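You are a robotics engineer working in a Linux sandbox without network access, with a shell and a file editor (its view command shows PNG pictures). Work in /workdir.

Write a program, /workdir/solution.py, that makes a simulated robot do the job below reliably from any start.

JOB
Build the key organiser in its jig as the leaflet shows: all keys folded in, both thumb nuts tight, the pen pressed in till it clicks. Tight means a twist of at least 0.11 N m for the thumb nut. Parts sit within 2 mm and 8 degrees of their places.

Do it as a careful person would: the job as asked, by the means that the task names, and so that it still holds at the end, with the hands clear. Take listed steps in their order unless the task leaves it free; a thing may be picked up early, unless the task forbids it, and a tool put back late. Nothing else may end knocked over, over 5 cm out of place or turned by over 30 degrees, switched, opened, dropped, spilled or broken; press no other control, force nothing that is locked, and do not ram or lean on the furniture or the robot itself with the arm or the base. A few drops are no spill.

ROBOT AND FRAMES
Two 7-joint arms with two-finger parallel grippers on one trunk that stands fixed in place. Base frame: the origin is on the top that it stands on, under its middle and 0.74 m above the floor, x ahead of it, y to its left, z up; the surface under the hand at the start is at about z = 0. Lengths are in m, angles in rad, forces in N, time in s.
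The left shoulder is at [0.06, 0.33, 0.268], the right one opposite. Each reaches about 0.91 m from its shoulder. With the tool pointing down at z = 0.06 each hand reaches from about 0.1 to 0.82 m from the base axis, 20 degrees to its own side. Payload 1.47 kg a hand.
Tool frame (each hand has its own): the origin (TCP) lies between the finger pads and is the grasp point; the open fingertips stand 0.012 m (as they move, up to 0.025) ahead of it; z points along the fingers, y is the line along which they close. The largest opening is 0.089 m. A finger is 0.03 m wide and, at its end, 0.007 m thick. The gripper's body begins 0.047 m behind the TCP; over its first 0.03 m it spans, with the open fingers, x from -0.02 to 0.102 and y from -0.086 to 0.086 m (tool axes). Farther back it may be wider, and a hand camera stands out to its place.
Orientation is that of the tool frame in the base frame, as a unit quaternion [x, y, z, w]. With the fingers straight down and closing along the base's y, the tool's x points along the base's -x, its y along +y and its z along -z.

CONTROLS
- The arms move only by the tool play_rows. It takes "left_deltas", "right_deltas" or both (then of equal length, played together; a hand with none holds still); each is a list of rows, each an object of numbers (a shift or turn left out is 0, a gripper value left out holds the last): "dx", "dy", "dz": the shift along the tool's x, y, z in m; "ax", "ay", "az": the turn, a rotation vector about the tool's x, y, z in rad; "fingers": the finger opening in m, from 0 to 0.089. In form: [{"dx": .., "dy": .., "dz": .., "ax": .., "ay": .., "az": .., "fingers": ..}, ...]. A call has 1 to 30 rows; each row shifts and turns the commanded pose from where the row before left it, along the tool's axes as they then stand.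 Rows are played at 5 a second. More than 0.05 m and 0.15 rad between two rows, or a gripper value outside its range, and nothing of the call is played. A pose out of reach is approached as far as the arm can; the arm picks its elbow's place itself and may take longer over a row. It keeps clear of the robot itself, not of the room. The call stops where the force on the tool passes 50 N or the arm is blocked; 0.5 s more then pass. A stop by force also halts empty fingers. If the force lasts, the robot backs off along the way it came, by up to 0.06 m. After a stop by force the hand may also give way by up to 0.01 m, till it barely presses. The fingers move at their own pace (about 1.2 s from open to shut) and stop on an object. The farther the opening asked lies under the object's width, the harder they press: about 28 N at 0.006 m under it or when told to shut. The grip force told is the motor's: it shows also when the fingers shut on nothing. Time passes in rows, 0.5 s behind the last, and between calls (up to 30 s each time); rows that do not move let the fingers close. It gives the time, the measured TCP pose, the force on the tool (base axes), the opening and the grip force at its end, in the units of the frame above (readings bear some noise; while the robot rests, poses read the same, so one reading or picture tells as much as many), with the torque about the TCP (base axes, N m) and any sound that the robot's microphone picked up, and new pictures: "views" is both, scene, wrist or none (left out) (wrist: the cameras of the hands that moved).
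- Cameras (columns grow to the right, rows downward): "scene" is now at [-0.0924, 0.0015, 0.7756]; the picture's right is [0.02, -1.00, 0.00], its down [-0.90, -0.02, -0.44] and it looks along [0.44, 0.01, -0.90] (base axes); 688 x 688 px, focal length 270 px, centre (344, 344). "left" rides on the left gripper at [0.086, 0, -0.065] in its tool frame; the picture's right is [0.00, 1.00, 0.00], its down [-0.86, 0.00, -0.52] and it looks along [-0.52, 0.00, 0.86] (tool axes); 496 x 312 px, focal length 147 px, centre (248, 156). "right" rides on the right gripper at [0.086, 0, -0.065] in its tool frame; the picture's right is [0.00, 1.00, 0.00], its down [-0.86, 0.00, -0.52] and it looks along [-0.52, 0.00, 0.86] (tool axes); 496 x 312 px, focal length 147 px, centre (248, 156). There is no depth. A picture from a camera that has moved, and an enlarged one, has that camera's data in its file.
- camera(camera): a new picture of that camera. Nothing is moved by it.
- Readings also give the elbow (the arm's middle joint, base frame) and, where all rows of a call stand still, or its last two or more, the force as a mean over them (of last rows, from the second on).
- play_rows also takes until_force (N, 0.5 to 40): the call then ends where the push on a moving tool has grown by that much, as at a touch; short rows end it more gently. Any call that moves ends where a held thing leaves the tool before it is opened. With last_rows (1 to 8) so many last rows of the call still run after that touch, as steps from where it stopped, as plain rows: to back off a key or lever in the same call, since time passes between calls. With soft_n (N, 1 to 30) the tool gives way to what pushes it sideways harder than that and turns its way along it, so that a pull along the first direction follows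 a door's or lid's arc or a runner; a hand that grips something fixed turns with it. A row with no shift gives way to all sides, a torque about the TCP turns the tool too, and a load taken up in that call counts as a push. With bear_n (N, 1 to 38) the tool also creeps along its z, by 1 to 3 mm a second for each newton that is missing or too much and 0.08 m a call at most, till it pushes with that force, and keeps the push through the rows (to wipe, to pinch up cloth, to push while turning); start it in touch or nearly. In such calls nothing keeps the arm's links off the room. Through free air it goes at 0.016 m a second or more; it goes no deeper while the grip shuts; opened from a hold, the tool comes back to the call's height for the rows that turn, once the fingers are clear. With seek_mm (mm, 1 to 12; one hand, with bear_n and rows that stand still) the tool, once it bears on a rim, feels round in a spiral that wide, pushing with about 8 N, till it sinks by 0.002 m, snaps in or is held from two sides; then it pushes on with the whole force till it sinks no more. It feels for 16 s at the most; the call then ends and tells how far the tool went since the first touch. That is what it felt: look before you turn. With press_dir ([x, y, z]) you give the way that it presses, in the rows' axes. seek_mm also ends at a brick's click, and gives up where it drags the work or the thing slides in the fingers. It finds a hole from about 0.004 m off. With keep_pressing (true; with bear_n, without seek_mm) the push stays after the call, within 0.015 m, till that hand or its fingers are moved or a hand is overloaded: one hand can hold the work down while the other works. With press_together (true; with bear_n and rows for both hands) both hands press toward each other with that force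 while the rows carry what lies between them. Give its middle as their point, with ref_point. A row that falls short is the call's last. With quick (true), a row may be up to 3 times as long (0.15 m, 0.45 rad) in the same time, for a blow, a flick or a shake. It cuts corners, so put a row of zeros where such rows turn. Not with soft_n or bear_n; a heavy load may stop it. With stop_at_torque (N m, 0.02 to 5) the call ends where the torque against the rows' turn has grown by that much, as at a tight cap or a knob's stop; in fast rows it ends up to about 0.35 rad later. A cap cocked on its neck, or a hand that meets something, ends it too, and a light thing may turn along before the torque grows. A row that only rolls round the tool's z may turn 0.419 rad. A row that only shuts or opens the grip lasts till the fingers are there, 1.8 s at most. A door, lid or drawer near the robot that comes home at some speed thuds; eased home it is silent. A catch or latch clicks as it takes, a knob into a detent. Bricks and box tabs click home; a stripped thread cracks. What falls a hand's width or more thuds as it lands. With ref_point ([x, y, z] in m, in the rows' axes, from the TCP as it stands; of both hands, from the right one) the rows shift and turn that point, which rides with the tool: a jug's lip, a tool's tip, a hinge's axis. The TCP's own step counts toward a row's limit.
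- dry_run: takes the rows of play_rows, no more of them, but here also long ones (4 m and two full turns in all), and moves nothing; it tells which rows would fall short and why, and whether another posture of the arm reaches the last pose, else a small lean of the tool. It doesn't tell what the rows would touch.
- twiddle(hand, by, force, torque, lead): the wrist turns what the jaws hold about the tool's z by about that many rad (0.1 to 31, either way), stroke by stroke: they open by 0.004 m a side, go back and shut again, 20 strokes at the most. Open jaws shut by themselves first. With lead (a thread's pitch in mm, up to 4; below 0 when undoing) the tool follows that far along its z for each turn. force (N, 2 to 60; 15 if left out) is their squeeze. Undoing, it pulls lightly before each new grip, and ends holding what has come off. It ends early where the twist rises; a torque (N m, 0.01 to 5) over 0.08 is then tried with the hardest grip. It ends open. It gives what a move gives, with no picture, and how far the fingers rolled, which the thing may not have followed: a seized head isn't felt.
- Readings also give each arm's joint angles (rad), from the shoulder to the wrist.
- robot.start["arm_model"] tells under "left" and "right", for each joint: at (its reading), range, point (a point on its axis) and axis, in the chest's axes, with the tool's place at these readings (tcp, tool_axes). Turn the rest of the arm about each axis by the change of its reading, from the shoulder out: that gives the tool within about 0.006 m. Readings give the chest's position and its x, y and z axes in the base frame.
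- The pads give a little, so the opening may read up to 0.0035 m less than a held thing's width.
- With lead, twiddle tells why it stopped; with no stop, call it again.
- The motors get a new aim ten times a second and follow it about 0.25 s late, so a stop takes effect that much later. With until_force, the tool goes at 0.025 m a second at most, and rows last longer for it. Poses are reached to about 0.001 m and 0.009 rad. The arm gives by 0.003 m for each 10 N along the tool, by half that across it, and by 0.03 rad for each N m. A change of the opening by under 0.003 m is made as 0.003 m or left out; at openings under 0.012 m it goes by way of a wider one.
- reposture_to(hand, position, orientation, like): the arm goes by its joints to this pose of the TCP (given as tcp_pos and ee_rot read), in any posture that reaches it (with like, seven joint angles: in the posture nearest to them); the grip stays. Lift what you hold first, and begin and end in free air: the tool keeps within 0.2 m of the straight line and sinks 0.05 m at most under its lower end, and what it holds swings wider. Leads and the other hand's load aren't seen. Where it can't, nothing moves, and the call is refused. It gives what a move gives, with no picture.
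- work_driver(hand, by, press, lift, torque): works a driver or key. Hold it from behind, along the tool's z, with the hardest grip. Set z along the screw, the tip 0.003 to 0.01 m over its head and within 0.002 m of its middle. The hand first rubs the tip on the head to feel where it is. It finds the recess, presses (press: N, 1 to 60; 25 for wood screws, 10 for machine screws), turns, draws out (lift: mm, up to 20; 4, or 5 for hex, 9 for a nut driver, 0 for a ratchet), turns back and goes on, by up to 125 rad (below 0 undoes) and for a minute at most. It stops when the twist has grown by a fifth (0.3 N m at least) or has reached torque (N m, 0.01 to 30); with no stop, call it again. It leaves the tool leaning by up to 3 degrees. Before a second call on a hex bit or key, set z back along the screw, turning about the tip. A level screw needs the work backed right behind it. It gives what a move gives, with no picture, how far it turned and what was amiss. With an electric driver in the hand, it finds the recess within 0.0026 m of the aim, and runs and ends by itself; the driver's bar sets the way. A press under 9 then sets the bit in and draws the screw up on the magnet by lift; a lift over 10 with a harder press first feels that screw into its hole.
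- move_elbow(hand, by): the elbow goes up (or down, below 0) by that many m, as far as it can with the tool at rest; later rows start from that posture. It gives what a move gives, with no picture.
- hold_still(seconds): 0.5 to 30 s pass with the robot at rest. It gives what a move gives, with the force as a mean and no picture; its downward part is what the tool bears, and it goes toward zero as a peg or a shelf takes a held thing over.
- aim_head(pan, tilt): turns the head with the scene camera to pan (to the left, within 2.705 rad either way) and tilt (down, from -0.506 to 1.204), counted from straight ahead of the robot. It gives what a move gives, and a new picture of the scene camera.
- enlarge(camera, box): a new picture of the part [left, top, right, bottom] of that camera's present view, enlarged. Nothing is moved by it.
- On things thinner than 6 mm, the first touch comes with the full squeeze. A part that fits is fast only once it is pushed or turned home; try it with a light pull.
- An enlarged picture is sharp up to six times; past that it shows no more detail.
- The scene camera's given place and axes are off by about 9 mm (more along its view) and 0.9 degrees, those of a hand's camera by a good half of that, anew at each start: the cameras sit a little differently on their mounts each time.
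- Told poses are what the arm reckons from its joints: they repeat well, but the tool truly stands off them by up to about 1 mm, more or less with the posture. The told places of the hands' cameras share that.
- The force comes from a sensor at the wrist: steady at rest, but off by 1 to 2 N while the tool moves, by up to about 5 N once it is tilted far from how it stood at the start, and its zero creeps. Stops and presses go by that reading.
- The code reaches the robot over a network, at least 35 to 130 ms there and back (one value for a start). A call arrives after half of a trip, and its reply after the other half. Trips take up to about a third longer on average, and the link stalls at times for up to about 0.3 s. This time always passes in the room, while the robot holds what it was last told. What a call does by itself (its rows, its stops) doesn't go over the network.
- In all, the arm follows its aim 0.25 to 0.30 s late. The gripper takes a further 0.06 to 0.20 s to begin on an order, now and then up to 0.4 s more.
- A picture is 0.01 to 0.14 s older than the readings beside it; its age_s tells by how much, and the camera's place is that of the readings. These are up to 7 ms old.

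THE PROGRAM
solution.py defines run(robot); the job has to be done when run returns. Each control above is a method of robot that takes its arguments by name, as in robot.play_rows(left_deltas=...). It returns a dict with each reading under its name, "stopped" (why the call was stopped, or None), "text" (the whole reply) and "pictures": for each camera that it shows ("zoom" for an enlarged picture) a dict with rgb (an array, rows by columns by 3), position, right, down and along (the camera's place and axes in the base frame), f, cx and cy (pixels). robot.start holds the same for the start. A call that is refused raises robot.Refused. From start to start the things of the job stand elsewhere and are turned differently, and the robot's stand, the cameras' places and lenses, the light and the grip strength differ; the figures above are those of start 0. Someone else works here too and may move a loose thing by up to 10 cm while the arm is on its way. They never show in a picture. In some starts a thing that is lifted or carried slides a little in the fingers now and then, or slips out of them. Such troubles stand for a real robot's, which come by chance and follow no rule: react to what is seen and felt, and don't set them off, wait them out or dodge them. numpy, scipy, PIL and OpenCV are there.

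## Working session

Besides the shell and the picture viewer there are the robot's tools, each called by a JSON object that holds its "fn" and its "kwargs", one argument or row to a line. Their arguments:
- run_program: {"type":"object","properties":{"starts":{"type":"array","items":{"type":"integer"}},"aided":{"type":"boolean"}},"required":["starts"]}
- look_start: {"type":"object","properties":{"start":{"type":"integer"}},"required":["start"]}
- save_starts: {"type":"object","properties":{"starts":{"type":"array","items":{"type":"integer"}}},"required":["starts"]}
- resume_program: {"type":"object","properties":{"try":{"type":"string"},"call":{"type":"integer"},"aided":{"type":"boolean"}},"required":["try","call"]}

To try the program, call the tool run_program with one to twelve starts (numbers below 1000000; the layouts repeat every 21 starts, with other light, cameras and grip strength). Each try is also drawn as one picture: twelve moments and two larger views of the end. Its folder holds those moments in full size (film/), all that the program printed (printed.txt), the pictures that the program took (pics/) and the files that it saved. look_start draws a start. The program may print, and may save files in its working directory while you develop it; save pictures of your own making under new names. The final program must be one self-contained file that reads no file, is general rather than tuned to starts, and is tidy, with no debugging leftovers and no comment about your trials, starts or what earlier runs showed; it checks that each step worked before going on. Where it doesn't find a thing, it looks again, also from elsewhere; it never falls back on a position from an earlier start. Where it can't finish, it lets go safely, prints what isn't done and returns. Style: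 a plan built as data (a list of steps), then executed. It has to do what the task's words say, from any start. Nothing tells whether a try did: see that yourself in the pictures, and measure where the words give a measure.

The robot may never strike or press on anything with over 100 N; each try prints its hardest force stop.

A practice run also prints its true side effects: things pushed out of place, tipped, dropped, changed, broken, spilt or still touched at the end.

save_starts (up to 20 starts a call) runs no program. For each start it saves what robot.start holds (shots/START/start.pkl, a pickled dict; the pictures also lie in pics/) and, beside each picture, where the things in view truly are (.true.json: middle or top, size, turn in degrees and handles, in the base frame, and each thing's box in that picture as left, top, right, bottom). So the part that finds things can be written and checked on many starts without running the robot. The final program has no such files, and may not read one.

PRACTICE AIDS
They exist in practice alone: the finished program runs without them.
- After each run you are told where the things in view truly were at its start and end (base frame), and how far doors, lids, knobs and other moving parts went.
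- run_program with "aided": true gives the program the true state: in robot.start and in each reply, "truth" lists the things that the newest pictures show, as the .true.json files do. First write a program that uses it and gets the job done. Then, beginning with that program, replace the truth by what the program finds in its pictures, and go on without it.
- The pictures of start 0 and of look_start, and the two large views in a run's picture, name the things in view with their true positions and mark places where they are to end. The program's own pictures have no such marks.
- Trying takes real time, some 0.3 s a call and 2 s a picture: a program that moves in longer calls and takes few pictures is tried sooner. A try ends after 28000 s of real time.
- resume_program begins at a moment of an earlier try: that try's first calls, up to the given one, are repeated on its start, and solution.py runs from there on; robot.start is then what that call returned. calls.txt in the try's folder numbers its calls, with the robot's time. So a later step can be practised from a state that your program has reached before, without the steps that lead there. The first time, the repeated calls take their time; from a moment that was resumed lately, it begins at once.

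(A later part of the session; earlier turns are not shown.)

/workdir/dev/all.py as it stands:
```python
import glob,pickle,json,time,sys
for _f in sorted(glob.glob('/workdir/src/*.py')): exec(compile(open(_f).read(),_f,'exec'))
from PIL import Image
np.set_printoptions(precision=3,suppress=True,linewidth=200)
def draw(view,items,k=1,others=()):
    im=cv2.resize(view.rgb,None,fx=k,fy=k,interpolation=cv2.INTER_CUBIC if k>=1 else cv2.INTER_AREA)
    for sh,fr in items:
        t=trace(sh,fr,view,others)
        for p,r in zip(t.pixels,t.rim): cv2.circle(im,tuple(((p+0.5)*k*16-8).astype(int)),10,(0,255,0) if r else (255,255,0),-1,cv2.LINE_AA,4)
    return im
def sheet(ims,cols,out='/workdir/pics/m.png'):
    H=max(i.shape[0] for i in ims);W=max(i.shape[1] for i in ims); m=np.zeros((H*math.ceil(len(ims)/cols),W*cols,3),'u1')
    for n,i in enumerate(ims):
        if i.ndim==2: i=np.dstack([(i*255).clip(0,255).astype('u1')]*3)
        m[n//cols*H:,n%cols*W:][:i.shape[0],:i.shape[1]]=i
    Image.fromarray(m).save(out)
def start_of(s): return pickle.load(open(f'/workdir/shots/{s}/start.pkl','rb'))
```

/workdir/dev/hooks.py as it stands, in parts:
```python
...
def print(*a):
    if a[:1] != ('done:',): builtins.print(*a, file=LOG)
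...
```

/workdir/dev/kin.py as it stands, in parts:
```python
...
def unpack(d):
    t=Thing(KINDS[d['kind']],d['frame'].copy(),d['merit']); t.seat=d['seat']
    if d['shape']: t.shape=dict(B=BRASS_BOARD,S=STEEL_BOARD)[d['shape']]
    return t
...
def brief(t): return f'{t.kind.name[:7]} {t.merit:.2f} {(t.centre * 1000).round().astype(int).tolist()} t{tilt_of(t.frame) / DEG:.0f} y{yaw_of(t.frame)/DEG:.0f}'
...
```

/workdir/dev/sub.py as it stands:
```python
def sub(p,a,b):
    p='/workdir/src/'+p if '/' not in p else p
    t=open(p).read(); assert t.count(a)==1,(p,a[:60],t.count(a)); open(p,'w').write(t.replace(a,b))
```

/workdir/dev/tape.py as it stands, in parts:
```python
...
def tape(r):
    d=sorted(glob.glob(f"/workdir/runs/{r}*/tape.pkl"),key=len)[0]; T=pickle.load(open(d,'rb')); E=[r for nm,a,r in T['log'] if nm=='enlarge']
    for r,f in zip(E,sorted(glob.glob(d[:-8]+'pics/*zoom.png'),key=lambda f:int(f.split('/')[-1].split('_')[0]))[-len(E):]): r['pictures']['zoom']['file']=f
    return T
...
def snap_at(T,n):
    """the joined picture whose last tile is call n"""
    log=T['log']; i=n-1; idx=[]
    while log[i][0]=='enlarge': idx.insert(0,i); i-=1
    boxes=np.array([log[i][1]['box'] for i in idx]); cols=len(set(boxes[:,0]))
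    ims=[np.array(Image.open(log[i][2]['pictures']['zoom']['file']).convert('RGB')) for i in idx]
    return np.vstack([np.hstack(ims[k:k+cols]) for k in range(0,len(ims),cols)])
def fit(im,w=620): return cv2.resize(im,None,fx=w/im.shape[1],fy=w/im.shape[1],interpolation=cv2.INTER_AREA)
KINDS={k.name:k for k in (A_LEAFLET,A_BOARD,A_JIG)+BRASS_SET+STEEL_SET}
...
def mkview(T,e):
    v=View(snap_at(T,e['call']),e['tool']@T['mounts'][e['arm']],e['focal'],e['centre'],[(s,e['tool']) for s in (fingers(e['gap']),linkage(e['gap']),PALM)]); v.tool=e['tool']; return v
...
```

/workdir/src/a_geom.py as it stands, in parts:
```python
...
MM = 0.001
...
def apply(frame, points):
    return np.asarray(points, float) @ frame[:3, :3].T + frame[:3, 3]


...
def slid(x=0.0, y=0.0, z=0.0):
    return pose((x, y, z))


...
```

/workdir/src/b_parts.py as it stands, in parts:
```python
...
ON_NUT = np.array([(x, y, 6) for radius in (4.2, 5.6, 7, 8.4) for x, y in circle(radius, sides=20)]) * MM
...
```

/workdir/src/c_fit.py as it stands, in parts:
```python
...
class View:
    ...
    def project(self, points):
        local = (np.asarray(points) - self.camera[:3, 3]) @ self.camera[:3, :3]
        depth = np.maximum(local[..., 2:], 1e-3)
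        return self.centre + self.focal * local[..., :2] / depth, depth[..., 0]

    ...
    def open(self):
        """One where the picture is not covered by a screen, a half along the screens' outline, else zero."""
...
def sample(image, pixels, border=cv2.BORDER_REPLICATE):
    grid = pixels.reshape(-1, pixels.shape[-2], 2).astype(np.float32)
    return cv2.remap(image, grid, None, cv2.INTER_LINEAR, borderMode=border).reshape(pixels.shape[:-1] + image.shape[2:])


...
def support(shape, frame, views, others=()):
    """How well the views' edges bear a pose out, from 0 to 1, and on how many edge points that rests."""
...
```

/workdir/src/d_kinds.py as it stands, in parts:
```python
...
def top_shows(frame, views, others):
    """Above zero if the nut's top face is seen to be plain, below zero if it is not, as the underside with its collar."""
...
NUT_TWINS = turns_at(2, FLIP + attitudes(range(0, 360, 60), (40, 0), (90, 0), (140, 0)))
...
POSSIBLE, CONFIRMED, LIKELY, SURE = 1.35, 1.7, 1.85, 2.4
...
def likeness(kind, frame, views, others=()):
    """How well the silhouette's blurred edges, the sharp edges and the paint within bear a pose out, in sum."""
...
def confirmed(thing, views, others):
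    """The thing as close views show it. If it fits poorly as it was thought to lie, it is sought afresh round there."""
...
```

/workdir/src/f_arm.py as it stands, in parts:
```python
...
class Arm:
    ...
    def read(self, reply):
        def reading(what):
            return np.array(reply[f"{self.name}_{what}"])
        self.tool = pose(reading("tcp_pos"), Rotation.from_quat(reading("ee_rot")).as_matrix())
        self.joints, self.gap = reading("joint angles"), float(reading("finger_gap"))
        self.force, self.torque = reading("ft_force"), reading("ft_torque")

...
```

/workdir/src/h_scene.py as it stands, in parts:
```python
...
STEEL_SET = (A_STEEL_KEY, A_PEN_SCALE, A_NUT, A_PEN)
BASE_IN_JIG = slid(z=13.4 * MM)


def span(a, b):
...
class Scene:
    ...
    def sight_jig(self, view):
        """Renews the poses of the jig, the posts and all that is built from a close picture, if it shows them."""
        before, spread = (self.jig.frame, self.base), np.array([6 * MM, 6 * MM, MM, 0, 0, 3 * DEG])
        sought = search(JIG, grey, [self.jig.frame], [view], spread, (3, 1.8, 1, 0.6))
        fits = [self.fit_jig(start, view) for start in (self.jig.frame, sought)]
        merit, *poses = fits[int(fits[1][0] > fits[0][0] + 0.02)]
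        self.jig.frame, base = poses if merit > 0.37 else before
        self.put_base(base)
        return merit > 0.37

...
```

```bash
cd /workdir; cat src/d_kinds.py; cat dev/t_conf.py; cat dev/hooks.py; cat dev/tr
```

```text
# ---------------------------------------------------------------- what each kind of thing looks like

def tint(rgb, more, less):
    return (rgb[..., more] - rgb[..., less]) / np.sqrt(rgb.max(-1) + 20)


def ramp(values, low, high):
    return ((values - low) / (high - low)).clip(0, 1)


def blue(rgb):
    return ramp(tint(rgb, 2, 0), 3.3, 6)


def red(rgb):
    return ramp(tint(rgb, 0, 1), 4, 6.5)


def grey(rgb):
    return ramp(tint(rgb, 2, 0), -4, 0)


def black(rgb):
    return 1 - ramp(rgb.max(-1), 35, 90)


def white(rgb):
    return ramp(rgb.min(-1), 70, 220)


def brassy(rgb):
    return ramp(rgb[..., 1], 60, 220) / 2 + ramp(tint(rgb, 1, 2) - tint(rgb, 0, 1), 0.5, 4) / 2


def orange(rgb):
    return ramp(tint(rgb, 0, 1), 2.6, 4.4)


def steel_or_orange(rgb):
    steel = ramp(tint(rgb, 2, 0), -3.2, -1.2) * ramp(tint(rgb, 2, 0), 2.4, 1.2)
    return np.maximum(ramp(tint(rgb, 0, 1), 3.4, 5.2), 0.7 * steel * ramp(rgb.max(-1), 40, 90))


def unpainted(rgb):
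    return 0 * rgb[..., 0]


def slot_shows(frame, views, others):
    return support(SLOT, frame, views, others)[0]


def tab_shows(frame, views, others):
    """The share of the pen's tab that is seen to be orange, less the share that is seen not to be."""
    points = apply(frame, WITHIN_TAB)
    return np.mean([(2 * orange(sample(view.tone, view.project(points)[0])) - 1)
                    * view.shows(points, [(BARREL, frame), *others]) for view in views])


def top_shows(frame, views, others):
    """Above zero if the nut's top face is seen to be plain, below zero if it is not, as the underside with its collar."""
    points, marks = apply(frame, ON_NUT), []
    for view in views:
        seen, tones = view.shows(points, others), sample(view.tone, view.project(points)[0]).mean(-1)
        spokes = seen.reshape(4, -1).all(0)
        if spokes.sum() > 6 and unit(view.camera[:3, 3] - frame[:3, 3]) @ frame[:3, 2] > 0.4:
            dark, middle, light = np.percentile(tones[seen], (8, 50, 92))
            _, inner, _, outer = tones.reshape(4, -1)[:, spokes]
            step = max(abs(np.median(inner - outer)) / (middle + 10) - 0.08, 0)
            marks.append(np.clip(0.9 - 2 * (light - dark) / (middle + 10) - 4 * step, -1, 0.4))
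    return sum(marks) / len(views)


def attitudes(yaws, *leans):
    """Turns about the upright, in degrees, of a thing that lies flat or has a lean: a roll and a pitch."""
    return [turn(Z, yaw * DEG) @ turn(Y, pitch * DEG) @ turn(X, roll * DEG)
            for roll, pitch in leans or [(0, 0)] for yaw in yaws]


def turns_at(height, rotations):
    """The rotations made about a point on a thing's z, so many mm up."""
    return [about(height * MM * Z, pose(rotation=rotation)) for rotation in rotations]


class Kind:
    """A kind of thing: its looks, the height of its foot, the grid and the attitudes at which it is sought, and its symmetry.

    It fits its place in so many turns about its z. Twins are moves that are easily mistaken for none,
    and the hallmark rates a detail that tells them apart. Fallen attitudes are tried where the others fit nothing well."""

    def __init__(self, name, shape, paint, height, pitch, attitudes,
                 turns=2, twins=(), reversible=False, hallmark=None, fallen=()):
        self.name, self.shape, self.paint, self.twins, self.hallmark = name, shape, paint, twins, hallmark
        self.height, self.pitch, self.attitudes, self.fallen = height, pitch, attitudes, fallen
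        self.turns = [spun(Z, 2 * math.pi * k / turns) for k in range(turns)]
        self.round, self.reversible = turns > 2, reversible

    def tidy(self, frame):
        """The same pose with its better face up and, if the thing is round, its y level."""
        if self.reversible and frame[2, 2] < 0:
            frame = frame @ about(self.shape.middle, spun(X, math.pi))
        if self.round:
            side = unit(np.cross(Z, frame[:3, 2])) if abs(frame[2, 2]) < math.cos(2 * DEG) else Y
            frame = frame @ spun(Z, math.atan2(-side @ frame[:3, 0], side @ frame[:3, 1]))
        return frame


PLATE_ATTITUDES = attitudes(range(0, 180, 4), (0, 0), (0, 18), (35, 0))
TOPPLED, ON_EDGE = attitudes(range(0, 360, 4), (113, 0), (85, 0)), attitudes(range(0, 180, 4), (90, 0))
KEY_ATTITUDES = attitudes(range(0, 360, 8)) + attitudes(range(0, 360, 12), (45, 0), (0, 35))
RING_ATTITUDES = attitudes([0]) + attitudes(range(0, 360, 45), (40, 0))
NUT_ATTITUDES = attitudes([0]) + attitudes(range(0, 360, 30), (22, 0), (52, 0), (90, 0))
ANY_ROLL = [(roll, 0) for roll in range(0, 360, 45)]
PEN_ATTITUDES = attitudes(range(0, 180, 8), *ANY_ROLL)
FLIP = attitudes([0], (180, 0))
KEY_TWINS = turns_at(1.1, FLIP)
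RING_TWINS = turns_at(1.5, RING_ATTITUDES[1::2])
NUT_TWINS = turns_at(2, FLIP + attitudes(range(0, 360, 60), (40, 0), (90, 0), (140, 0)))
PEN_TWINS = turns_at(0, attitudes([0, 180], *ANY_ROLL))

A_LEAFLET = Kind("leaflet", LEAFLET, grey, 0, 5, attitudes(range(60, 121, 3)))
A_BOARD = Kind("parts board", BOARD, grey, 0, 4, attitudes(range(0, 180, 3)))
A_JIG = Kind("jig", JIG, grey, 0, 3, attitudes(range(0, 180, 4)))
A_POST_SCALE = Kind("post scale", POST_SCALE, blue, 10, 2, PLATE_ATTITUDES, fallen=TOPPLED)
A_BRASS_KEY = Kind("brass key", KEY, brassy, 12, 1.3, KEY_ATTITUDES, turns=1, twins=KEY_TWINS)
A_LINER = Kind("liner", LINER, red, 13, 2, PLATE_ATTITUDES, reversible=True)
A_STEEL_KEY = Kind("steel key", KEY, white, 12, 1.3, KEY_ATTITUDES, turns=1, twins=KEY_TWINS)
A_RING = Kind("spacer ring", RING, white, 12, 1, RING_ATTITUDES, turns=12, twins=RING_TWINS, reversible=True)
A_PEN_SCALE = Kind("pen scale", PEN_SCALE, blue, 12, 2, PLATE_ATTITUDES,
                   twins=turns_at(4, FLIP), hallmark=slot_shows, fallen=ON_EDGE)
A_NUT = Kind("thumb nut", NUT, black, 4, 1, NUT_ATTITUDES, turns=12, twins=NUT_TWINS, hallmark=top_shows)
A_PEN = Kind("pen", PEN, steel_or_orange, 5, 1.3, PEN_ATTITUDES, twins=PEN_TWINS, hallmark=tab_shows)


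# ---------------------------------------------------------------- recognising things

POSSIBLE, CONFIRMED, LIKELY, SURE = 1.35, 1.7, 1.85, 2.4
ROUGHLY = np.array([5 * MM, 5 * MM, 8 * MM, 18 * DEG, 18 * DEG, 8 * DEG])
NEARLY = np.array([2.5 * MM] * 3 + [6 * DEG] * 3)
KNOWN = np.array([0.3 * MM] * 3 + [5 * DEG] * 3)
TWIN_SPREAD = np.array([2 * MM] * 3 + [12 * DEG] * 3)
RESTING_HEIGHTS = np.array([0, 8, 16, 18]) * MM


class Thing:
    """Something that has been seen. In a hand it has a grip: its pose in the tool's frame."""

    def __init__(self, kind, frame, merit=0.0):
        self.kind, self.shape, self.frame, self.merit = kind, kind.shape, frame, merit
        self.grip = self.hold = self.use = self.seat = None
        self.misses = 0

    @property
    def centre(self):
        return apply(self.frame, self.shape.middle)

    def overlaps(self, other, slack=2.5 * MM):
        """The share of this thing that lies in the other or within slack of it."""
        points = apply(inverse(other.frame) @ self.frame, self.shape.edges[self.shape.edges[:, 13] == 1, :3])
        hollow = [(points @ planes[:, :3].T + planes[:, 3]).max(1) < -slack for planes, _, _, _ in other.shape.wells]
        return np.mean((other.shape.distance(points) < slack) & ~np.any(hollow, axis=0))


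def showing(shape, frame, views, others=()):
    """Those of the views that show a fair share of the shape."""
    return [view for view in views if view.shows(apply(frame, shape.skin), others).mean() > 0.4]


def likeness(kind, frame, views, others=()):
    """How well the silhouette's blurred edges, the sharp edges and the paint within bear a pose out, in sum."""
    marks = []
    for view in showing(kind.shape, frame, views, others):
        found = trace(kind.shape, frame, view, others)
        edges = kind.shape.edges[found.index]
        rim = found.rim & (edges[:, 13] == 1) & (edges[:, 15] < 0)
        if rim.sum() > 8:
            pixels, normals, scale = found.pixels[rim][None], found.normals[rim], found.scale[rim, None] * MM
            cues = sample(view.cues(kind.paint, 1.5 ** round(math.log(max(0.6 * scale.mean(), 1), 1.5))), pixels)
            paint = kind.paint(sample(view.tone, pixels - 1.8 * scale * normals)).mean()
            marks.append(min((cues * cue_weights(normals, True)).sum(-1).mean(), 1.2) * min(1, 4 * paint)
                         + support(kind.shape, frame, [view], others)[0] + paint / 2)
    return sum(marks) / (len(marks) + 0.02)


def raised(frame, lift, views):
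    """The pose moved by lift along the line of sight, on which the views are least sure of it."""
    sight = frame[:3, 3] - np.mean([view.camera[:3, 3] for view in views], axis=0)
    return shifted(frame, lift * sight / sight[2])


def rested(kind, frame, views, others, worth):
    """The pose laid flat on the surface under it, if the views agree with that."""
    lowest = apply(frame, kind.shape.points)[:, 2].min()
    if -9 * MM < lowest < 0:
        frame = raised(frame, -lowest, views)
    side = max((spun(X, quarter * math.pi / 2) for quarter in range(4)), key=lambda each: (frame @ each)[2, 2])
    flat = righted(frame @ side) @ inverse(side)
    lifts = RESTING_HEIGHTS - apply(flat, kind.shape.points)[:, 2].min()
    trials, even = [(worth(frame), frame)], apart(flat, frame)[1] < 3 * DEG
    for lift in sorted(lifts[np.abs(lifts) < (5 if even else 9) * MM], key=abs)[:2]:
        evident = bool(even and abs(lift) < 2 * MM)
        trial = refine(kind.shape, raised(flat, lift, views), views, (4, 2.5, 1.5, 0.8, 0.6)[evident:], others, slack=FLAT)
        trial = aligned(kind, trial, views, others)
        trials.append((worth(trial) + (0.3 if evident else 0.1) - 0.005 * abs(lift) / MM, trial))
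    return max(trials, key=lambda each: each[0])[1]


def aligned(kind, frame, views, others):
    """The pose, for a pen slid along its length till the tab covers what is orange: its ribs mislead the edge fit."""
    if kind is not A_PEN:
        return frame
    shifts = np.arange(-24, 25) * 0.25 * MM
    marks = np.array([tab_shows(frame @ slid(x), views, others) for x in shifts])
    return frame @ slid(shifts[marks > marks.max() - 0.02].mean()) if marks.max() > 0.3 else frame


def recognise(kind, frame, views, spread=ROUGHLY, others=(), close=False):
    """The thing of this kind that fits best near the frame. In close views its edges count for more than its paint."""
    def merit(trial):
        detail = kind.hallmark(trial, views, others) if kind.hallmark else 0
        edges = 1.5 * (support(kind.shape, trial, views, others)[0] - 0.4) + 0.5 * detail if close else 0
        return likeness(kind, trial, views, others) + 0.3 * detail + edges

    def worth(trial):
        return merit(trial) + 0.03 * trial[2, 2]

    def sharpened(trial):
        return aligned(kind, refine(kind.shape, trial, views, (2, 1.2, 0.8, 0.6), others), views, others)

    starts = [(search(kind.shape, paint, [frame], views, spread), paint) for paint in (kind.paint, unpainted)[:1 + close]]
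    if close:
        starts.append((refine(kind.shape, frame, views, (8, 6, 4, 3), others, slack=NEARLY), unpainted))
    frame, paint = max(((sharpened(start), paint) for start, paint in starts), key=lambda each: worth(each[0]))
    frames = [frame]
    if worth(frame) > (0.5 if close else 1):
        twins = [search(kind.shape, paint, [frame @ twin], views, TWIN_SPREAD, (1.5, 1, 0.7), 50) for twin in kind.twins]
        frames += [sharpened(twin) for twin in sorted(twins, key=worth)[-5:]]
    frame = max(frames, key=worth)
    frame = max([frame] + [frame @ twin for twin in kind.twins], key=worth)
    frame = kind.tidy(rested(kind, frame, views, others, worth))
    sunk = not -4 * MM < apply(frame, kind.shape.points)[:, 2].min() < 48 * MM
    return Thing(kind, frame, 0.0 if sunk else merit(frame))


def confirmed(thing, views, others):
    """The thing as close views show it. If it fits poorly as it was thought to lie, it is sought afresh round there."""
    fits = [recognise(thing.kind, thing.frame, views, 1.5 * NEARLY, others, close=True)]
    if fits[0].merit < SURE:
        nearby = [each for each in spot(thing.kind, views, thing.centre, 15 * MM, others, max(thing.centre[2] - 8 * MM, 4 * MM))
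                  if np.linalg.norm(each.centre - thing.centre) < 25 * MM]
        fits += [recognise(thing.kind, each.frame, views, NEARLY, others, close=True) for each in nearby[:2]]
    return max(fits, key=lambda each: each.merit)


def spot(kind, views, centre, radius, others=(), height=None):
    """What might be things of this kind round centre, the likeliest first."""
    centre = np.r_[centre[:2], height or kind.height * MM]
    things = []
    for rotations in (kind.attitudes, kind.fallen):
        if not rotations or any(thing.merit > 2.1 for thing in things):
            break
        proposals, tried = [each for view in views for each in propose(kind, rotations, view, centre, radius, 6)], []
        for _, frame in sorted(proposals, key=lambda each: -each[0]):
            place = apply(frame, kind.shape.middle)
            if len(tried) < 12 and all(np.linalg.norm(place - each) > 9 * MM for each in tried):
                things.append(recognise(kind, frame, showing(kind.shape, frame, views) or views, others=others))
                tried += [place, things[-1].centre]
    return sorted(things, key=lambda thing: -thing.merit)


def spot_fixtures(kind, views, centre, radius):
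    """What might be large things of this kind that stand flat on the table, the likeliest first."""
    things, spread = [], np.array([10 * MM, 10 * MM, 1 * MM, 0, 0, 3 * DEG])
    centre = np.r_[centre[:2], kind.height * MM]
    for _, frame in (each for view in views for each in propose(kind, kind.attitudes, view, centre, radius, 4)):
        frame = on_table(frame)
        seeing = showing(kind.shape, frame, views) or views
        frame = search(kind.shape, kind.paint, [frame], seeing, spread, (8, 5, 3), 80)
        marks = [silhouette_marks(kind.shape, frame[None, :3, 3], frame[None, :3, :3], view, kind.paint, 1.5)
                 for view in seeing]
        things.append(Thing(kind, on_table(frame), np.mean(marks)))
    return sorted(things, key=lambda thing: -thing.merit)
# regression of close looks: python3 dev/t_conf.py "thumb nut,pen" [part/of]
exec(open('/workdir/dev/kin.py').read())
names=sys.argv[1].split(','); part,of=map(int,(sys.argv[2] if len(sys.argv)>2 else '0/1').split('/'))
E={n:[] for n in names}
for d in sorted(glob.glob('/workdir/runs/02[5-9]_start*/tape.pkl'))[part::of]:
    run=d.split('/')[-2]; T=tape(run+'/' if 0 else run[:]) if 0 else None
    T=pickle.load(open(d,'rb')); Z_=[r for nm,a,r in T['log'] if nm=='enlarge']
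    for r,f in zip(Z_,sorted(glob.glob(d[:-8]+'pics/*zoom.png'),key=lambda f:int(f.split('/')[-1].split('_')[0]))[-len(Z_):]): r['pictures']['zoom']['file']=f
    C=[v for v in T['views'] if v['why']=='confirm']
    for a in range(0,len(C)-1,2):
        th=unpack(C[a]['thing'])
        if th.kind.name not in names: continue
        views=[mkview(T,e) for e in C[a:a+2]]
        others=[(t.shape,t.frame) for t in map(unpack,C[a]['loose']) if t.merit>LIKELY and not np.allclose(t.frame,th.frame)]
        truth=[e for c in C[a:a+2] for e in T['log'][c['call']-1][2].get('truth',[]) if {'pen':'mini pen','post scale':'post scale'}.get(th.kind.name,th.kind.name.split()[0]) in e['name'] and (th.kind.name!='pen scale' or 'scale' in e['name'])]
        t=min(truth,key=lambda e:np.linalg.norm(th.centre-e['centre']),default=None)
        real=t is not None and np.linalg.norm(th.centre-t['centre'])<.015
        t0=time.time(); seen=confirmed(th,views,others); t0=time.time()-t0
        s=support(th.shape,seen.frame,views,others)[0]
        if real:
            e=(seen.centre-t['centre'])*1000; tt=min(t['tilt'],180-t['tilt']) if th.kind.reversible else t['tilt']; dt=abs(tilt_of(seen.frame)/DEG-tt)
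            E[th.kind.name].append([*np.abs(e),dt,seen.merit,s,t0])
            if np.abs(e[:2]).max()>2 or abs(e[2])>2.6 or dt>7 or seen.merit<CONFIRMED+.05: print(' ',run,C[a]['call'],brief(seen),f'sup {s:.2f}',e.round(1),'true tilt',t['tilt'])
        else: print('  ghost',run,C[a]['call'],brief(seen),f'sup {s:.2f}')
for n in names: print(n,len(E[n]),np.median(E[n],0).round(2),'min',np.min(E[n],0)[4:6].round(2))
# dev only: records every reply, can replay a recording, prints diagnostics
import pickle, time, traceback, os, zlib
np.set_printoptions(precision=2, suppress=True, linewidth=200)
REPLAY = None  # (path, number of calls)
import faulthandler, builtins
LOG = open('log.txt', 'w', buffering=1); faulthandler.enable(LOG)
def print(*a):
    if a[:1] != ('done:',): builtins.print(*a, file=LOG)
U6 = np.array([MM] * 3 + [DEG] * 3)
class Tape:
    def __init__(s, robot, old=None, upto=0):
        s.robot, s.log, s.old, s.upto = robot, [], old, upto
        s.Refused = robot.Refused
        s.start = old['start'] if old else robot.start
        s.truth = []
    def __getattr__(s, name):
        def f(**a):
            n = len(s.log)
            if s.old and n < s.upto:
                nm, _, r = s.old['log'][n]
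                if nm != name: raise SystemExit(f'replay differs at call {n + 1}: {nm} vs {name}')
            else:
                try: r = getattr(s.robot, name)(**a)
                except s.Refused as e: r = str(e)
            s.log.append((name, a, r))
            if isinstance(r, str): print(f'  #{n + 1} {name} refused: {r[:200]}'); raise s.Refused(r)
            if r.get('truth'): s.truth = r['truth']
            if r.get('stopped') and 'until_force' not in a: print(f'  #{n + 1} {name} stopped: {r["stopped"][:110]}')
            if name == 'twiddle': print(f'  #{n + 1} twiddle', {k: v for k, v in a.items() if k != 'hand'}, r['time_s'], np.array(r[a['hand'] + '_tcp_pos']) * 1000, r[a['hand'] + '_ft_force'], r[a['hand'] + '_ft_torque'], r[a['hand'] + '_finger_gap'], [l[:230] for l in r['text'].split('\n') if not l.startswith(('left_', 'right_', 'chest', 'head', 'time_s', 'truth'))])
            if name not in ('dry_run', 'twiddle', 'enlarge'):
                odd = [l[:200] for l in r['text'].split('\n') if not l.startswith(('left_', 'right_', 'chest', 'head', 'time_s', 'truth', 'stopped', 'left joints', 'right joints'))]
                odd = [l for l in odd if not l.startswith(('stopped in row', 'hardest press', 'stops so far'))]
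                if odd: print(f'  #{n + 1} {name} says', odd)
            return r
        return f
TAPE = None
def wrap(cls, name, after):
    f = getattr(cls, name)
    def g(*a, **k):
        r = f(*a, **k); after(r, *a, **k); return r
    setattr(cls, name, g)
def no(): return f' #{len(TAPE.log)}'
def brief(t): return f'{t.kind.name[:7]} {t.merit:.2f} {(t.centre * 1000).round().astype(int).tolist()} t{tilt_of(t.frame) / DEG:.0f}'
def near_truth(t):
    ts = [e for e in TAPE.truth if t.kind.name.split()[0] in e['name']]
    e = min(ts, key=lambda e: np.linalg.norm(t.centre - e['centre']), default=None)
    return '' if e is None else f"err {(t.centre - e['centre']) / MM} t{e['tilt']} y{e['yaw']}"
wrap(Scene, 'find_fixtures', lambda r, s: print(no(), 'fixtures', [brief(t) for t in [s.jig] + s.boards + s.mover.standing]))
wrap(Scene, 'take_stock', lambda r, s, c, kinds, v: print(no(), 'stock', [brief(t) for t in s.loose if t.kind in kinds]))
wrap(Scene, 'confirm', lambda r, s, arm, t: print(no(), 'confirm', arm.name, brief(t), round(yaw_of(t.frame) / DEG), near_truth(t)))
wrap(Builder, 'go_over', lambda r, s, *a: print(no(), 'over', r[0].name, {FIT: 'fit', PASS: 'pass', LAY: 'lay'}[r[1].use], f'cost {r[1].cost:.1f} w{r[1].hold.width / MM:.0f} lean{math.acos(min(1, -r[1].tool[2, 2])) / DEG:.0f}', 'floor' * bool(r[1].on_floor), r[0].joints))
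wrap(Builder, 'close_on', lambda r, s, arm, t, o: print(no(), f'closed gap {arm.gap / MM:.1f} bite {bite(o.hold) / MM:.1f} grip-plan', (offset_of(t.grip, inverse(o.hold.tool)) / U6)[:3]))
def _lies(r, t, seat):
    f = __import__('sys')._getframe(2)
    if 'merits' in f.f_locals: print(no(), 'lies', r, np.round(f.f_locals['merits'], 2), offset_of(t.kind.tidy(t.frame), t.kind.tidy(seat)) / U6)
_la = lies_at
def lies_at(t, seat):
    r = _la(t, seat); _lies(r, t, seat); return r
wrap(Scene, 'is_seated', lambda r, s, t, v: print(no(), 'seated', r, near_truth(t)))
wrap(Scene, 'unbook', lambda r, s, t, seen: print(no(), 'unbooked', brief(seen), near_truth(seen)))
wrap(Arm, 'bear', lambda r, arm, f, gap=None, **o: gap is None and print(no(), 'bore', f, o, arm.tool[:3, 3] / MM, arm.force, arm.held and near_truth(arm.held)))
wrap(Builder, 'lay_down', lambda r, s, arm: print(no(), 'laid', brief(s.scene.loose[-1])))
wrap(Builder, 'hand_over', lambda r, s, arm: print(no(), 'handed over'))
_sh = Builder.sight_held
def sight_held(s, arm, view):
    before = arm.held.grip; _sh(s, arm, view)
    print(no(), 'held', offset_of(arm.held.grip, before) / U6, f'{support(arm.held.shape, arm.held.frame, [view])[0]:.2f} gap {arm.gap / MM:.1f}', near_truth(arm.held))
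Builder.sight_held = sight_held
_sj = Scene.sight_jig
def sight_jig(s, view):
    before = s.jig.frame; r = _sj(s, view)
    print(no(), 'jig', r, offset_of(s.jig.frame, before) / U6, f'z{s.jig.frame[2, 3] / MM:.1f} sup {support(JIG, s.jig.frame, [view], s.screens())[0]:.2f}',
          *(('posts', (inverse(s.jig.frame) @ s.base)[:2, 3] / MM, round(yaw_of(inverse(s.jig.frame) @ s.base) / DEG, 2)) if s.built and r else ()))
    return r
Scene.sight_jig = sight_jig
wrap(Builder, 'lower', lambda r, s, arm, step, *a: print(no(), f'lowered to {r:.1f} of {step.entry:.1f} F', arm.force, 'off', (inverse(s.scene.base @ step.seat) @ arm.held.frame)[:2, 3] / MM, f't={TAPE.log[-1][2]["time_s"]}', near_truth(arm.held)))
KINDS = {k.name: k for k in (A_LEAFLET, A_BOARD, A_JIG) + BRASS_SET + STEEL_SET}
STATES = []
def pack(t): return dict(kind=t.kind.name, frame=t.frame, merit=t.merit, seat=getattr(t, 'seat', None), shape='B' if t.shape is BRASS_BOARD else 'S' if t.shape is STEEL_BOARD else None)
def unpack(d):
    t = Thing(KINDS[d['kind']], d['frame'], d['merit']); t.seat = d['seat']
    if d['shape']: t.shape = dict(B=BRASS_BOARD, S=STEEL_BOARD)[d['shape']]
    return t
_do = Builder.do
def do(s, step):
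    c = s.scene; n = next(i for i, e in enumerate(PLAN) if e is step)
    if n < SKIP[0]: return True
    print('STEP', n)
    STATES.append(dict(step=n, call=len(TAPE.log) + SKIP[1], mounts=[a.mount for a in s.arms], aims=[a.aim for a in s.arms], jig=pack(c.jig), base=c.base, sides=s.mover.sides,
                       **{k: [pack(t) for t in v] for k, v in dict(boards=c.boards, loose=c.loose, built=c.built, standing=s.mover.standing).items()}))
    return _do(s, step)
Builder.do = do
SKIP = [0, 0]
def restore(c, st):
    for a, m, aim in zip(c.arms, st['mounts'], st['aims']): a.mount, a.aim = m, aim; a.read(TAPE.robot.start)
    c.jig, c.base, c.mover.sides = unpack(st['jig']), st['base'], st['sides']
    c.boards, c.loose, c.built, c.mover.standing = ([unpack(d) for d in st[k]] for k in ('boards', 'loose', 'built', 'standing'))
    for b in c.boards: c.homes.update(dict.fromkeys(BRASS_SET if b.shape is BRASS_BOARD else STEEL_SET, b))
    for t in c.built: c.wanted[t.kind] -= 1
VIEWS = []; BUILDER = []
wrap(Builder, '__init__', lambda r, s, *a: BUILDER.append(s))
def _rec(v, arm, *a):
    h, c = arm.held, BUILDER[0].scene; f = __import__('sys')._getframe(2)
    VIEWS.append(dict(call=len(TAPE.log), arm=arm.name, gap=arm.gap, why=f.f_code.co_name, held=h and h.kind.name, grip=h and h.grip.copy(), built=[(t.kind.name, t.seat) for t in c.built],
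                      jig=c.jig and c.jig.frame.copy(), base=c.base, focal=v.focal, centre=v.centre + .5, tool=v.tool, thing=pack(f.f_locals['thing']) if f.f_locals.get('thing') else None, loose=[pack(t) for t in c.loose]))
wrap(Arm, 'snap', _rec)
RESUME = None
_run = run
def run(robot):
    global TAPE
    TAPE = Tape(robot)
    if RESUME:
        TAPE.start, st = pickle.loads(zlib.decompress(RESUME))
        for p in TAPE.start['pictures'].values(): p['rgb'] = np.zeros(p['rgb'], 'u1')
        SKIP[:] = st['step'], st['call']; Scene.survey = lambda c: restore(c, st)
    t = time.process_time()
    try: _run(TAPE)
    except BaseException: print(traceback.format_exc()[-1500:])
    finally:
        builtins.print('END', *open('log.txt').read().splitlines()[-1:])
        print('rss', __import__('resource').getrusage(0).ru_maxrss >> 10, 'calls', len(TAPE.log), 'cpu', round(time.process_time() - t), 'time', next((r['time_s'] for _, _, r in TAPE.log[::-1] if 'time_s' in r and not isinstance(r, str)), 0))
        for nm, a, r in TAPE.log:
            if nm == 'enlarge' and not isinstance(r, str): r['pictures']['zoom']['rgb'] = None
        start = dict(TAPE.start); start['pictures'] = {k: dict(p, rgb=p['rgb'].shape) for k, p in start['pictures'].items()}
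        pickle.dump(dict(start=start, log=TAPE.log, states=STATES, views=VIEWS, mounts={a.name: a.mount for a in BUILDER[0].arms}), open('tape.pkl', 'wb'))
#!/bin/bash
# troubles of a run
for d in /workdir/runs/$1_start*; do echo "== ${d##*_} $(grep -c 'twiddle stopped.*torque' $d/log.txt) tight, $(grep -c 'snap' $d/log.txt) snap"; awk '/^STEP/{s=$2;next} /^rss|^ +#/&&!/unbooked|laid|seated False|jig False/{next} /^rss/{next} {print "  ["s"] " substr($0,1,130)}' $d/log.txt; done
```

```bash
cd /workdir; export OMP_NUM_THREADS=1
python3 - <<'E'
exec(open('/workdir/dev/sub.py').read())
sub('h_scene.py', "BASE_IN_JIG = slid(z=13.4 * MM)\n", "BASE_IN_JIG = slid(z=13.4 * MM)\nJIG_SEEN = 0.48\n")
sub('h_scene.py', "poses if merit > 0.37 else before", "poses if merit > JIG_SEEN else before")
sub('h_scene.py', "return merit > 0.37", "return merit > JIG_SEEN")
E
sed -i 's#runs/02\[5-9\]_start\*#runs/0[23][05-9]_start*#' dev/t_conf.py; ls -d runs/0[23][05-9]_start* | wc -l; ls -d runs/020*; head -30 dev/kin.py; cat dev/build.py
```

```text
53
runs/020_start18
# kinematic stand-in for the robot: planning tests without pictures
exec(open('/workdir/dev/tape.py').read())
import copy
def unpack(d):
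    t=Thing(KINDS[d['kind']],d['frame'].copy(),d['merit']); t.seat=d['seat']
    if d['shape']: t.shape=dict(B=BRASS_BOARD,S=STEEL_BOARD)[d['shape']]
    return t
class Kin:
    class Refused(Exception): pass
    def __init__(s,start,reply=None):
        s.start=dict(start); s.start['pictures']={k:dict(p,rgb=np.zeros(p['rgb'] if isinstance(p['rgb'],tuple) else p['rgb'].shape,'u1')) for k,p in start['pictures'].items()}
        s.r=dict(reply or start); s.n=0; s.low=9
    def attach(s,b):
        s.b=b; s.arm={a.name:a for a in b.arms}
        for a in b.arms: a.read(s.r); a.aim=a.tool
    def put(s,h,tool,j):
        s.r=dict(s.r); s.r.update({h+'_tcp_pos':tool[:3,3].tolist(),h+'_ee_rot':quaternion(tool),h+'_joint angles':list(j),'stopped':None,'text':''}); s.n+=1; return s.r
    def reposture_to(s,hand,position,orientation,like): return s.put(hand,pose(position,Rotation.from_quat(orientation).as_matrix()),like)
    def walk(s,a):
        h='left' if 'left_deltas' in a else 'right'; arm=s.arm[h]; t=pose(s.r[h+'_tcp_pos'],Rotation.from_quat(s.r[h+'_ee_rot']).as_matrix()); j=np.array([s.r[h+'_joint angles']]); ok=True; gap=None
        for row in a[h+'_deltas']:
            t=t@pose([row.get(c,0) for c in('dx','dy','dz')],turn([row.get(c,0) for c in('ax','ay','az')],1)); gap=row.get('fingers',gap)
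        j,re=arm.chain.solve(t[None],j)
        return h,t,j[0],bool(re[0]),gap
    def dry_run(s,**a): return dict(text='' if s.walk(a)[3] else 'short')
    def play_rows(s,**a):
        h,t,j,ok,gap=s.walk(a)
        if not ok: s.short=getattr(s,'short',0)+1
        r=s.put(h,t,j)
        if gap is not None: r[h+'_finger_gap']=gap or getattr(s,'width',0)
import sys,glob,pickle,zlib
# python3 dev/build.py [hooks.py ...] [RUN_startS:STEP] : concatenates src into solution.py; RUN:STEP embeds the state for resume_program
files=sorted(glob.glob('/workdir/src/*.py'))
text=''.join(open(f).read() for f in files)
for extra in sys.argv[1:]:
    if ':' in extra:
        run,step=extra.split(':'); T=pickle.load(open(f'/workdir/runs/{run}/tape.pkl','rb'))
        st=[s for s in T['states'] if s['step']==int(step)][0]
        text+=f'\nRESUME = {zlib.compress(pickle.dumps((T["start"],st)))!r}\n'; print('resume',run,'call',st['call'])
    else: text+='\n\n'+open(extra).read()
open('/workdir/solution.py','w').write(text)
compile(text,'solution.py','exec'); print(len(text.splitlines()),'lines')
```

```bash
cd /workdir; export OMP_NUM_THREADS=1
sed -i 's#runs/0\[23\]\[05-9\]_start\*/tape.pkl.))#runs/02[5-9]_start*/tape.pkl'"'"')+glob.glob('"'"'/workdir/runs/03*_start*/tape.pkl'"'"'))#' dev/t_conf.py; grep -n "glob" dev/t_conf.py | head -2
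python3 dev/build.py
(timeout 560 python3 dev/t_conf.py "thumb nut" 0/2 > /tmp/c0.txt 2>&1 &) ; timeout 560 python3 dev/t_conf.py "thumb nut" 1/2 > /tmp/c1.txt 2>&1; sleep 10; cat /tmp/c0.txt /tmp/c1.txt
```

```text
5:for d in sorted(glob.glob('/workdir/runs/02[5-9]_start*/tape.pkl')+glob.glob('/workdir/runs/03*_start*/tape.pkl'))[part::of]:
8:    for r,f in zip(Z_,sorted(glob.glob(d[:-8]+'pics/*zoom.png'),key=lambda f:int(f.split('/')[-1].split('_')[0]))[-len(Z_):]): r['pictures']['zoom']['file']=f
2322 lines
  028_start15 426 thumb n 0.97 [231, 85, 24] t180 y-180 sup 0.45 [-0.3  0.1  0.4] true tilt 180
thumb nut 58 [0.35 0.24 0.28 0.04 2.88 0.65 1.8 ] min [0.97 0.45]
  ghost 027_start10 387 thumb n 1.19 [384, -250, 10] t86 y179 sup 0.33
thumb nut 82 [0.32 0.31 0.39 0.04 2.87 0.66 1.7 ] min [1.99 0.51]
```

```bash
cd /workdir; export OMP_NUM_THREADS=1; grep -n -A12 -B6 "#42[5-8] " runs/028_start15/log.txt | cut -c1-170 | head -50; cat dev/tape.py | head -60
```

```text
exec(open('/workdir/dev/all.py').read())
def tape(r):
    d=sorted(glob.glob(f"/workdir/runs/{r}*/tape.pkl"),key=len)[0]; T=pickle.load(open(d,'rb')); E=[r for nm,a,r in T['log'] if nm=='enlarge']
    for r,f in zip(E,sorted(glob.glob(d[:-8]+'pics/*zoom.png'),key=lambda f:int(f.split('/')[-1].split('_')[0]))[-len(E):]): r['pictures']['zoom']['file']=f
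    return T
def show(T,a,b,h=None,n=260):
    for i in range(a-1,min(b,len(T['log']))):
        nm,ar,r=T['log'][i]
        if isinstance(r,str): print(i+1,nm,'REFUSED',r[:n]); continue
        if nm in('enlarge','dry_run'): continue
        k=h or ('left' if 'left_deltas' in ar or ar.get('hand')=='left' else 'right')
        rows=ar.get(k+'_deltas',[])
        print(i+1,nm,k[0],len(rows),{a:b for a,b in ar.items() if 'deltas' not in a and a not in('hand','position','orientation','like')},r['time_s'],np.array(r[k+'_tcp_pos'])*1000,'F',r[k+'_ft_force'],'T',r[k+'_ft_torque'],'g',round(r[k+'_finger_gap']*1000,1),(r['stopped'] or '')[:n])
def pics(T,idx,k=1): return [cv2.resize(T['log'][i-1][2]['pictures']['zoom']['rgb'],None,fx=k,fy=k,interpolation=cv2.INTER_AREA) for i in idx]
def aims(T):
    """yields call number, hand, rows, args, aim, tool, reply"""
    aim={}; last={}
    for i,(nm,ar,r) in enumerate(T['log']):
        if isinstance(r,str) or nm in('enlarge','dry_run'): continue
        for k in ('left','right'):
            tool=pose(r[k+'_tcp_pos'],Rotation.from_quat(r[k+'_ee_rot']).as_matrix())
            if nm=='reposture_to' and ar['hand']==k: aim[k]=pose(ar['position'],Rotation.from_quat(ar['orientation']).as_matrix())
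            elif k+'_deltas' in ar and k in aim:
                for row in ar[k+'_deltas']: aim[k]=aim[k]@pose([row.get(c,0) for c in('dx','dy','dz')],turn([row.get(c,0) for c in('ax','ay','az')],1))
            else: continue
            yield i+1,k,nm,ar,aim[k],tool,r
            if r['stopped']: aim[k]=tool
def snap_at(T,n):
    """the joined picture whose last tile is call n"""
    log=T['log']; i=n-1; idx=[]
    while log[i][0]=='enlarge': idx.insert(0,i); i-=1
    boxes=np.array([log[i][1]['box'] for i in idx]); cols=len(set(boxes[:,0]))
    ims=[np.array(Image.open(log[i][2]['pictures']['zoom']['file']).convert('RGB')) for i in idx]
    return np.vstack([np.hstack(ims[k:k+cols]) for k in range(0,len(ims),cols)])
def fit(im,w=620): return cv2.resize(im,None,fx=w/im.shape[1],fy=w/im.shape[1],interpolation=cv2.INTER_AREA)
KINDS={k.name:k for k in (A_LEAFLET,A_BOARD,A_JIG)+BRASS_SET+STEEL_SET}
U6=np.array([MM]*3+[DEG]*3)
def views_of_run(r):
    V=pickle.load(open(f'/workdir/runs/{r}/views.pkl','rb'))
    for e in V:
        v=View(e['rgb'],e['camera'],e['focal'],e['centre'],[(s,e['tool']) for s in (fingers(e['gap']),linkage(e['gap']),PALM)]); v.tool=e['tool']; e['view']=v
    return V
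def mkview(T,e):
    v=View(snap_at(T,e['call']),e['tool']@T['mounts'][e['arm']],e['focal'],e['centre'],[(s,e['tool']) for s in (fingers(e['gap']),linkage(e['gap']),PALM)]); v.tool=e['tool']; return v
def crop(view,items,k=2,m=30,others=()):
    p=view.project(np.vstack([apply(f,s.points) for s,f in items[:1]]))[0]; a=((p.min(0)-m).clip(0)*k).astype(int); b=((p.max(0)+m)*k).astype(int)
    return draw(view,items,k,others)[a[1]:b[1],a[0]:b[0]]
```

```bash
cd /workdir; export OMP_NUM_THREADS=1; cat > /tmp/q1.py <<'E'
exec(open('/workdir/dev/kin.py').read())
ims=[]
for run,calls in (('028_start15',(426,)),('030_start34',(384,439,511))):
    T=tape(run); C=[v for v in T['views'] if v['why']=='confirm']
    for a in range(0,len(C)-1,2):
        if C[a]['call'] not in calls: continue
        th=unpack(C[a]['thing']); views=[mkview(T,e) for e in C[a:a+2]]
        others=[(t.shape,t.frame) for t in map(unpack,C[a]['loose']) if t.merit>LIKELY and not np.allclose(t.frame,th.frame)]
        seen=confirmed(th,views,others)
        print(run,C[a]['call'],'prior',brief(th),'->',brief(seen),'lik',round(likeness(th.kind,seen.frame,views,others),2),'hall',round(top_shows(seen.frame,views,others),2),'flip',round(top_shows(seen.frame@NUT_TWINS[0],views,others),2))
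        ims+=[fit(snap_at(T,e['call']),300) for e in C[a:a+2]]
sheet(ims,4)
E
python3 /tmp/q1.py; grep -n "STEP 9" -A40 runs/028_start15/log.txt | cut -c1-150 | head -60
```

```text
028_start15 426 prior thumb n 1.97 [231, 85, 24] t0 y0 -> thumb n 0.97 [231, 85, 24] t180 y-180 lik 0.89 hall 0.0 flip -1.0
97:STEP 9
98- #306 over right fit cost 0.0 w20 lean0  [ 0.18 -0.56  0.    2.98  0.01  0.72  0.18]
99- #313 confirm right thumb n 2.60 [307, -282, 14] t0 0 err [0.12 0.02 0.21] t0 y-49.0
100- #316 closed gap 19.6 bite 5.5 grip-plan [-0.24  0.05  0.04]
101- #323 held [-0.13 -0.21 -0.03 -0.74 -0.28  0.27] 0.58 gap 19.6 err [0.08 0.57 0.04] t1 y0.0
102- #323 jig True [ 0.32  0.27  0.11 -0.07  0.04  0.04] z0.3 sup 0.64 posts [0.4 0.1] -0.53
103- #325 lowered to 4.4 of 7.8 F [-0.6  0.1  0.5] off [-0.04  0.07] t=397.7 err [-0.19  0.62 -0.66] t1 y0.0
104-  #326 twiddle {'by': 31, 'force': 25, 'torque': 0.16, 'lead': 0.8} 461.4 [311.8 138.4  68.8] [-0.3, -0.1, 0.0] [0.01, -0.06, 0.01] 0.0295 ['finge
105-  #328 twiddle {'by': 31, 'force': 25, 'torque': 0.16, 'lead': 0.8} 523.8 [313.4 139.1  66.2] [-0.1, -0.1, 0.2] [0.02, -0.05, 0.02] 0.0295 ['finge
106-  #330 twiddle stopped: the twist at the wrist rose to the torque asked for
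107-  #330 twiddle {'by': 31, 'force': 25, 'torque': 0.16, 'lead': 0.8} 558.6 [313.3 138.8  66.8] [-0.4, -0.3, 0.3] [0.05, -0.09, 0.01] 0.0295 ['finge
108- #334 jig True [-0.2   0.1  -0.06 -0.   -0.08 -0.02] z0.3 sup 0.75 posts [0. 0.] 0.0
109- #334 lies True [0.78 0.78] [ 0.5   0.47  1.21 -0.49 -0.97 -0.01]
110- #334 seated True err [-0.03  0.65 -0.03] t0 y-33.0
111-STEP 10
112- #338 over left lay cost 4.2 w20 lean2 floor [ 1.36  0.68  0.    1.47 -0.04  0.99  1.46]
113- #344 confirm left thumb n 2.69 [197, -285, 8] t20 176 err [ 0.89 -0.25  0.05] t21 y-54.0
114- #347 closed gap 19.6 bite 4.6 grip-plan [ 0.21 -0.04  0.18]
115- #358 laid thumb n 2.69 [381, 59, 6] t0
116- #360 over left fit cost 0.0 w20 lean0  [0.67 0.06 0.03 2.4  0.   0.68 1.22]
117- #366 confirm left thumb n 2.67 [381, 59, 6] t0 0 err [0.77 0.01 0.32] t0 y13.0
118- #369 closed gap 19.2 bite 5.5 grip-plan [-0.27 -0.01  0.23]
119- #380 held [ 1.79 -0.12 -1.23 -0.28  1.15 -0.65] 0.61 gap 19.2 err [1.76 0.89 1.16] t0 y3.0
120- #380 jig True [ 0.17 -0.93  0.33 -0.2  -0.1  -0.24] z0.6 sup 0.64 posts [ 0.29 -0.29] 0.22
121- #382 lowered to 5.9 of 7.8 F [ 2.2  1.4 -2.1] off [1.15 0.62] t=617.0 err [1.81 0.47 1.03] t0 y3.0
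122-  #383 twiddle stopped: the grip shut on nothing
123-  #383 twiddle {'by': 31, 'force': 25, 'torque': 0.16, 'lead': 0.8} 639.7 [246.5  69.   71.5] [-0.8, 1.0, 0.8] [-0.15, -0.11, 0.0] 0.0 ['fingers r
124-the thumb nut slipped out of the fingers
125- #393 stock []
126- #402 stock ['pen 2.28 [330, -210, 15] t0']
127- #411 stock ['thumb n 1.46 [313, 118, 28] t90']
128-the thumb nut cannot be taken: there is no room for the fingers
129- #421 stock ['thumb n 1.97 [231, 85, 24] t0']
130- #423 over left lay cost 4.4 w20 lean0  [ 0.98 -0.36 -0.01  2.83 -0.    0.67  0.44]
131- #430 confirm left thumb n 1.81 [231, 85, 21] t0 0 err [-0.28  0.07 -3.23] t180 y24.0
132- #433 closed gap 20.0 bite 3.8 grip-plan [ 0.01 -0.    0.14]
133- #442 laid thumb n 1.81 [380, 60, 6] t0
134- #451 stock ['thumb n 1.81 [380, 60, 6] t0', 'pen 2.08 [330, -210, 22] t0']
135- #453 over left fit cost 0.0 w20 lean0  [ 0.78  0.05 -0.08  2.42  0.01  0.68 -0.87]
136- #459 confirm left thumb n 2.65 [380, 59, 6] t0 0 err [-0.11 -0.45 -0.03] t180 y24.0
137- #462 closed gap 20.0 bite 5.5 grip-plan [-0.18  0.    0.17]
```

View /workdir/pics/m.png

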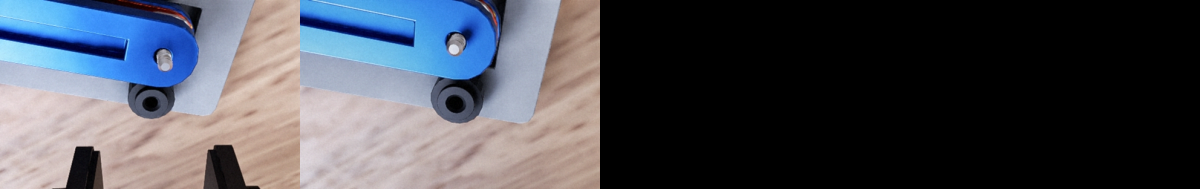

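```bash
cd /workdir; export OMP_NUM_THREADS=1; python3 - <<'E'
exec(open('/workdir/dev/kin.py').read())
T=tape('030_start34'); print([ (v['call'],v['thing']['kind']) for v in T['views'] if v['why']=='confirm'][-16:])
E
```

```text
[(486, 'thumb nut'), (489, 'thumb nut'), (508, 'thumb nut'), (511, 'thumb nut'), (517, 'thumb nut'), (520, 'thumb nut'), (527, 'thumb nut'), (530, 'thumb nut'), (549, 'thumb nut'), (552, 'thumb nut'), (571, 'thumb nut'), (574, 'thumb nut'), (606, 'thumb nut'), (609, 'thumb nut'), (639, 'pen'), (642, 'pen')]
```

```bash
cd /workdir; export OMP_NUM_THREADS=1; cat > /tmp/q1.py <<'E'
exec(open('/workdir/dev/kin.py').read())
ims=[]
for run,calls in (('028_start15',(426,456)),('030_start34',(384,439,511))):
    T=tape(run); C=[v for v in T['views'] if v['why']=='confirm']
    for a in range(0,len(C)-1,2):
        if C[a]['call'] not in calls and C[a+1]['call'] not in calls: continue
        th=unpack(C[a]['thing']); views=[mkview(T,e) for e in C[a:a+2]]
        others=[(t.shape,t.frame) for t in map(unpack,C[a]['loose']) if t.merit>LIKELY and not np.allclose(t.frame,th.frame)]
        others+=[(KINDS[k].shape,C[a]['base']@s) for k,s in C[a]['built']]
        seen=confirmed(th,views,others)
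        print(run,C[a]['call'],'prior',brief(th),'->',brief(seen),'lik',round(likeness(th.kind,seen.frame,views,others),2),'hall',round(top_shows(seen.frame,views,others),2),'flip',round(top_shows(seen.frame@NUT_TWINS[0],views,others),2),'sup',round(support(th.shape,seen.frame,views,others)[0],2), [sample(v.tone,v.project(apply(seen.frame,ON_NUT))[0]).mean(0).round() for v in views])
        ims+=[fit(snap_at(T,e['call']),300) for e in C[a:a+2]]
sheet(ims,4)
E
python3 /tmp/q1.py
```

```text
028_start15 426 prior thumb n 1.97 [231, 85, 24] t0 y0 -> thumb n 1.39 [231, 85, 24] t180 y180 lik 1.16 hall 0.0 flip -0.96 sup 0.55 [array([ 43.,  69., 118.], dtype=float32), array([38., 51., 71.], dtype=float32)]
030_start34 381 prior thumb n 2.50 [362, 143, 25] t180 y-180 -> thumb n 2.79 [362, 143, 24] t180 y-180 lik 2.31 hall 0.0 flip -0.76 sup 0.72 [array([36., 35., 38.], dtype=float32), array([37., 34., 36.], dtype=float32)]
030_start34 436 prior thumb n 2.36 [362, 143, 24] t180 y-180 -> thumb n 2.86 [362, 143, 24] t180 y-180 lik 2.35 hall 0.0 flip -0.73 sup 0.74 [array([34., 31., 33.], dtype=float32), array([37., 33., 35.], dtype=float32)]
030_start34 508 prior thumb n 2.91 [380, 20, 11] t122 y-150 -> thumb n 2.94 [389, 25, 6] t180 y-180 lik 2.4 hall 0.0 flip -0.53 sup 0.76 [array([33., 29., 31.], dtype=float32), array([37., 30., 29.], dtype=float32)]
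```

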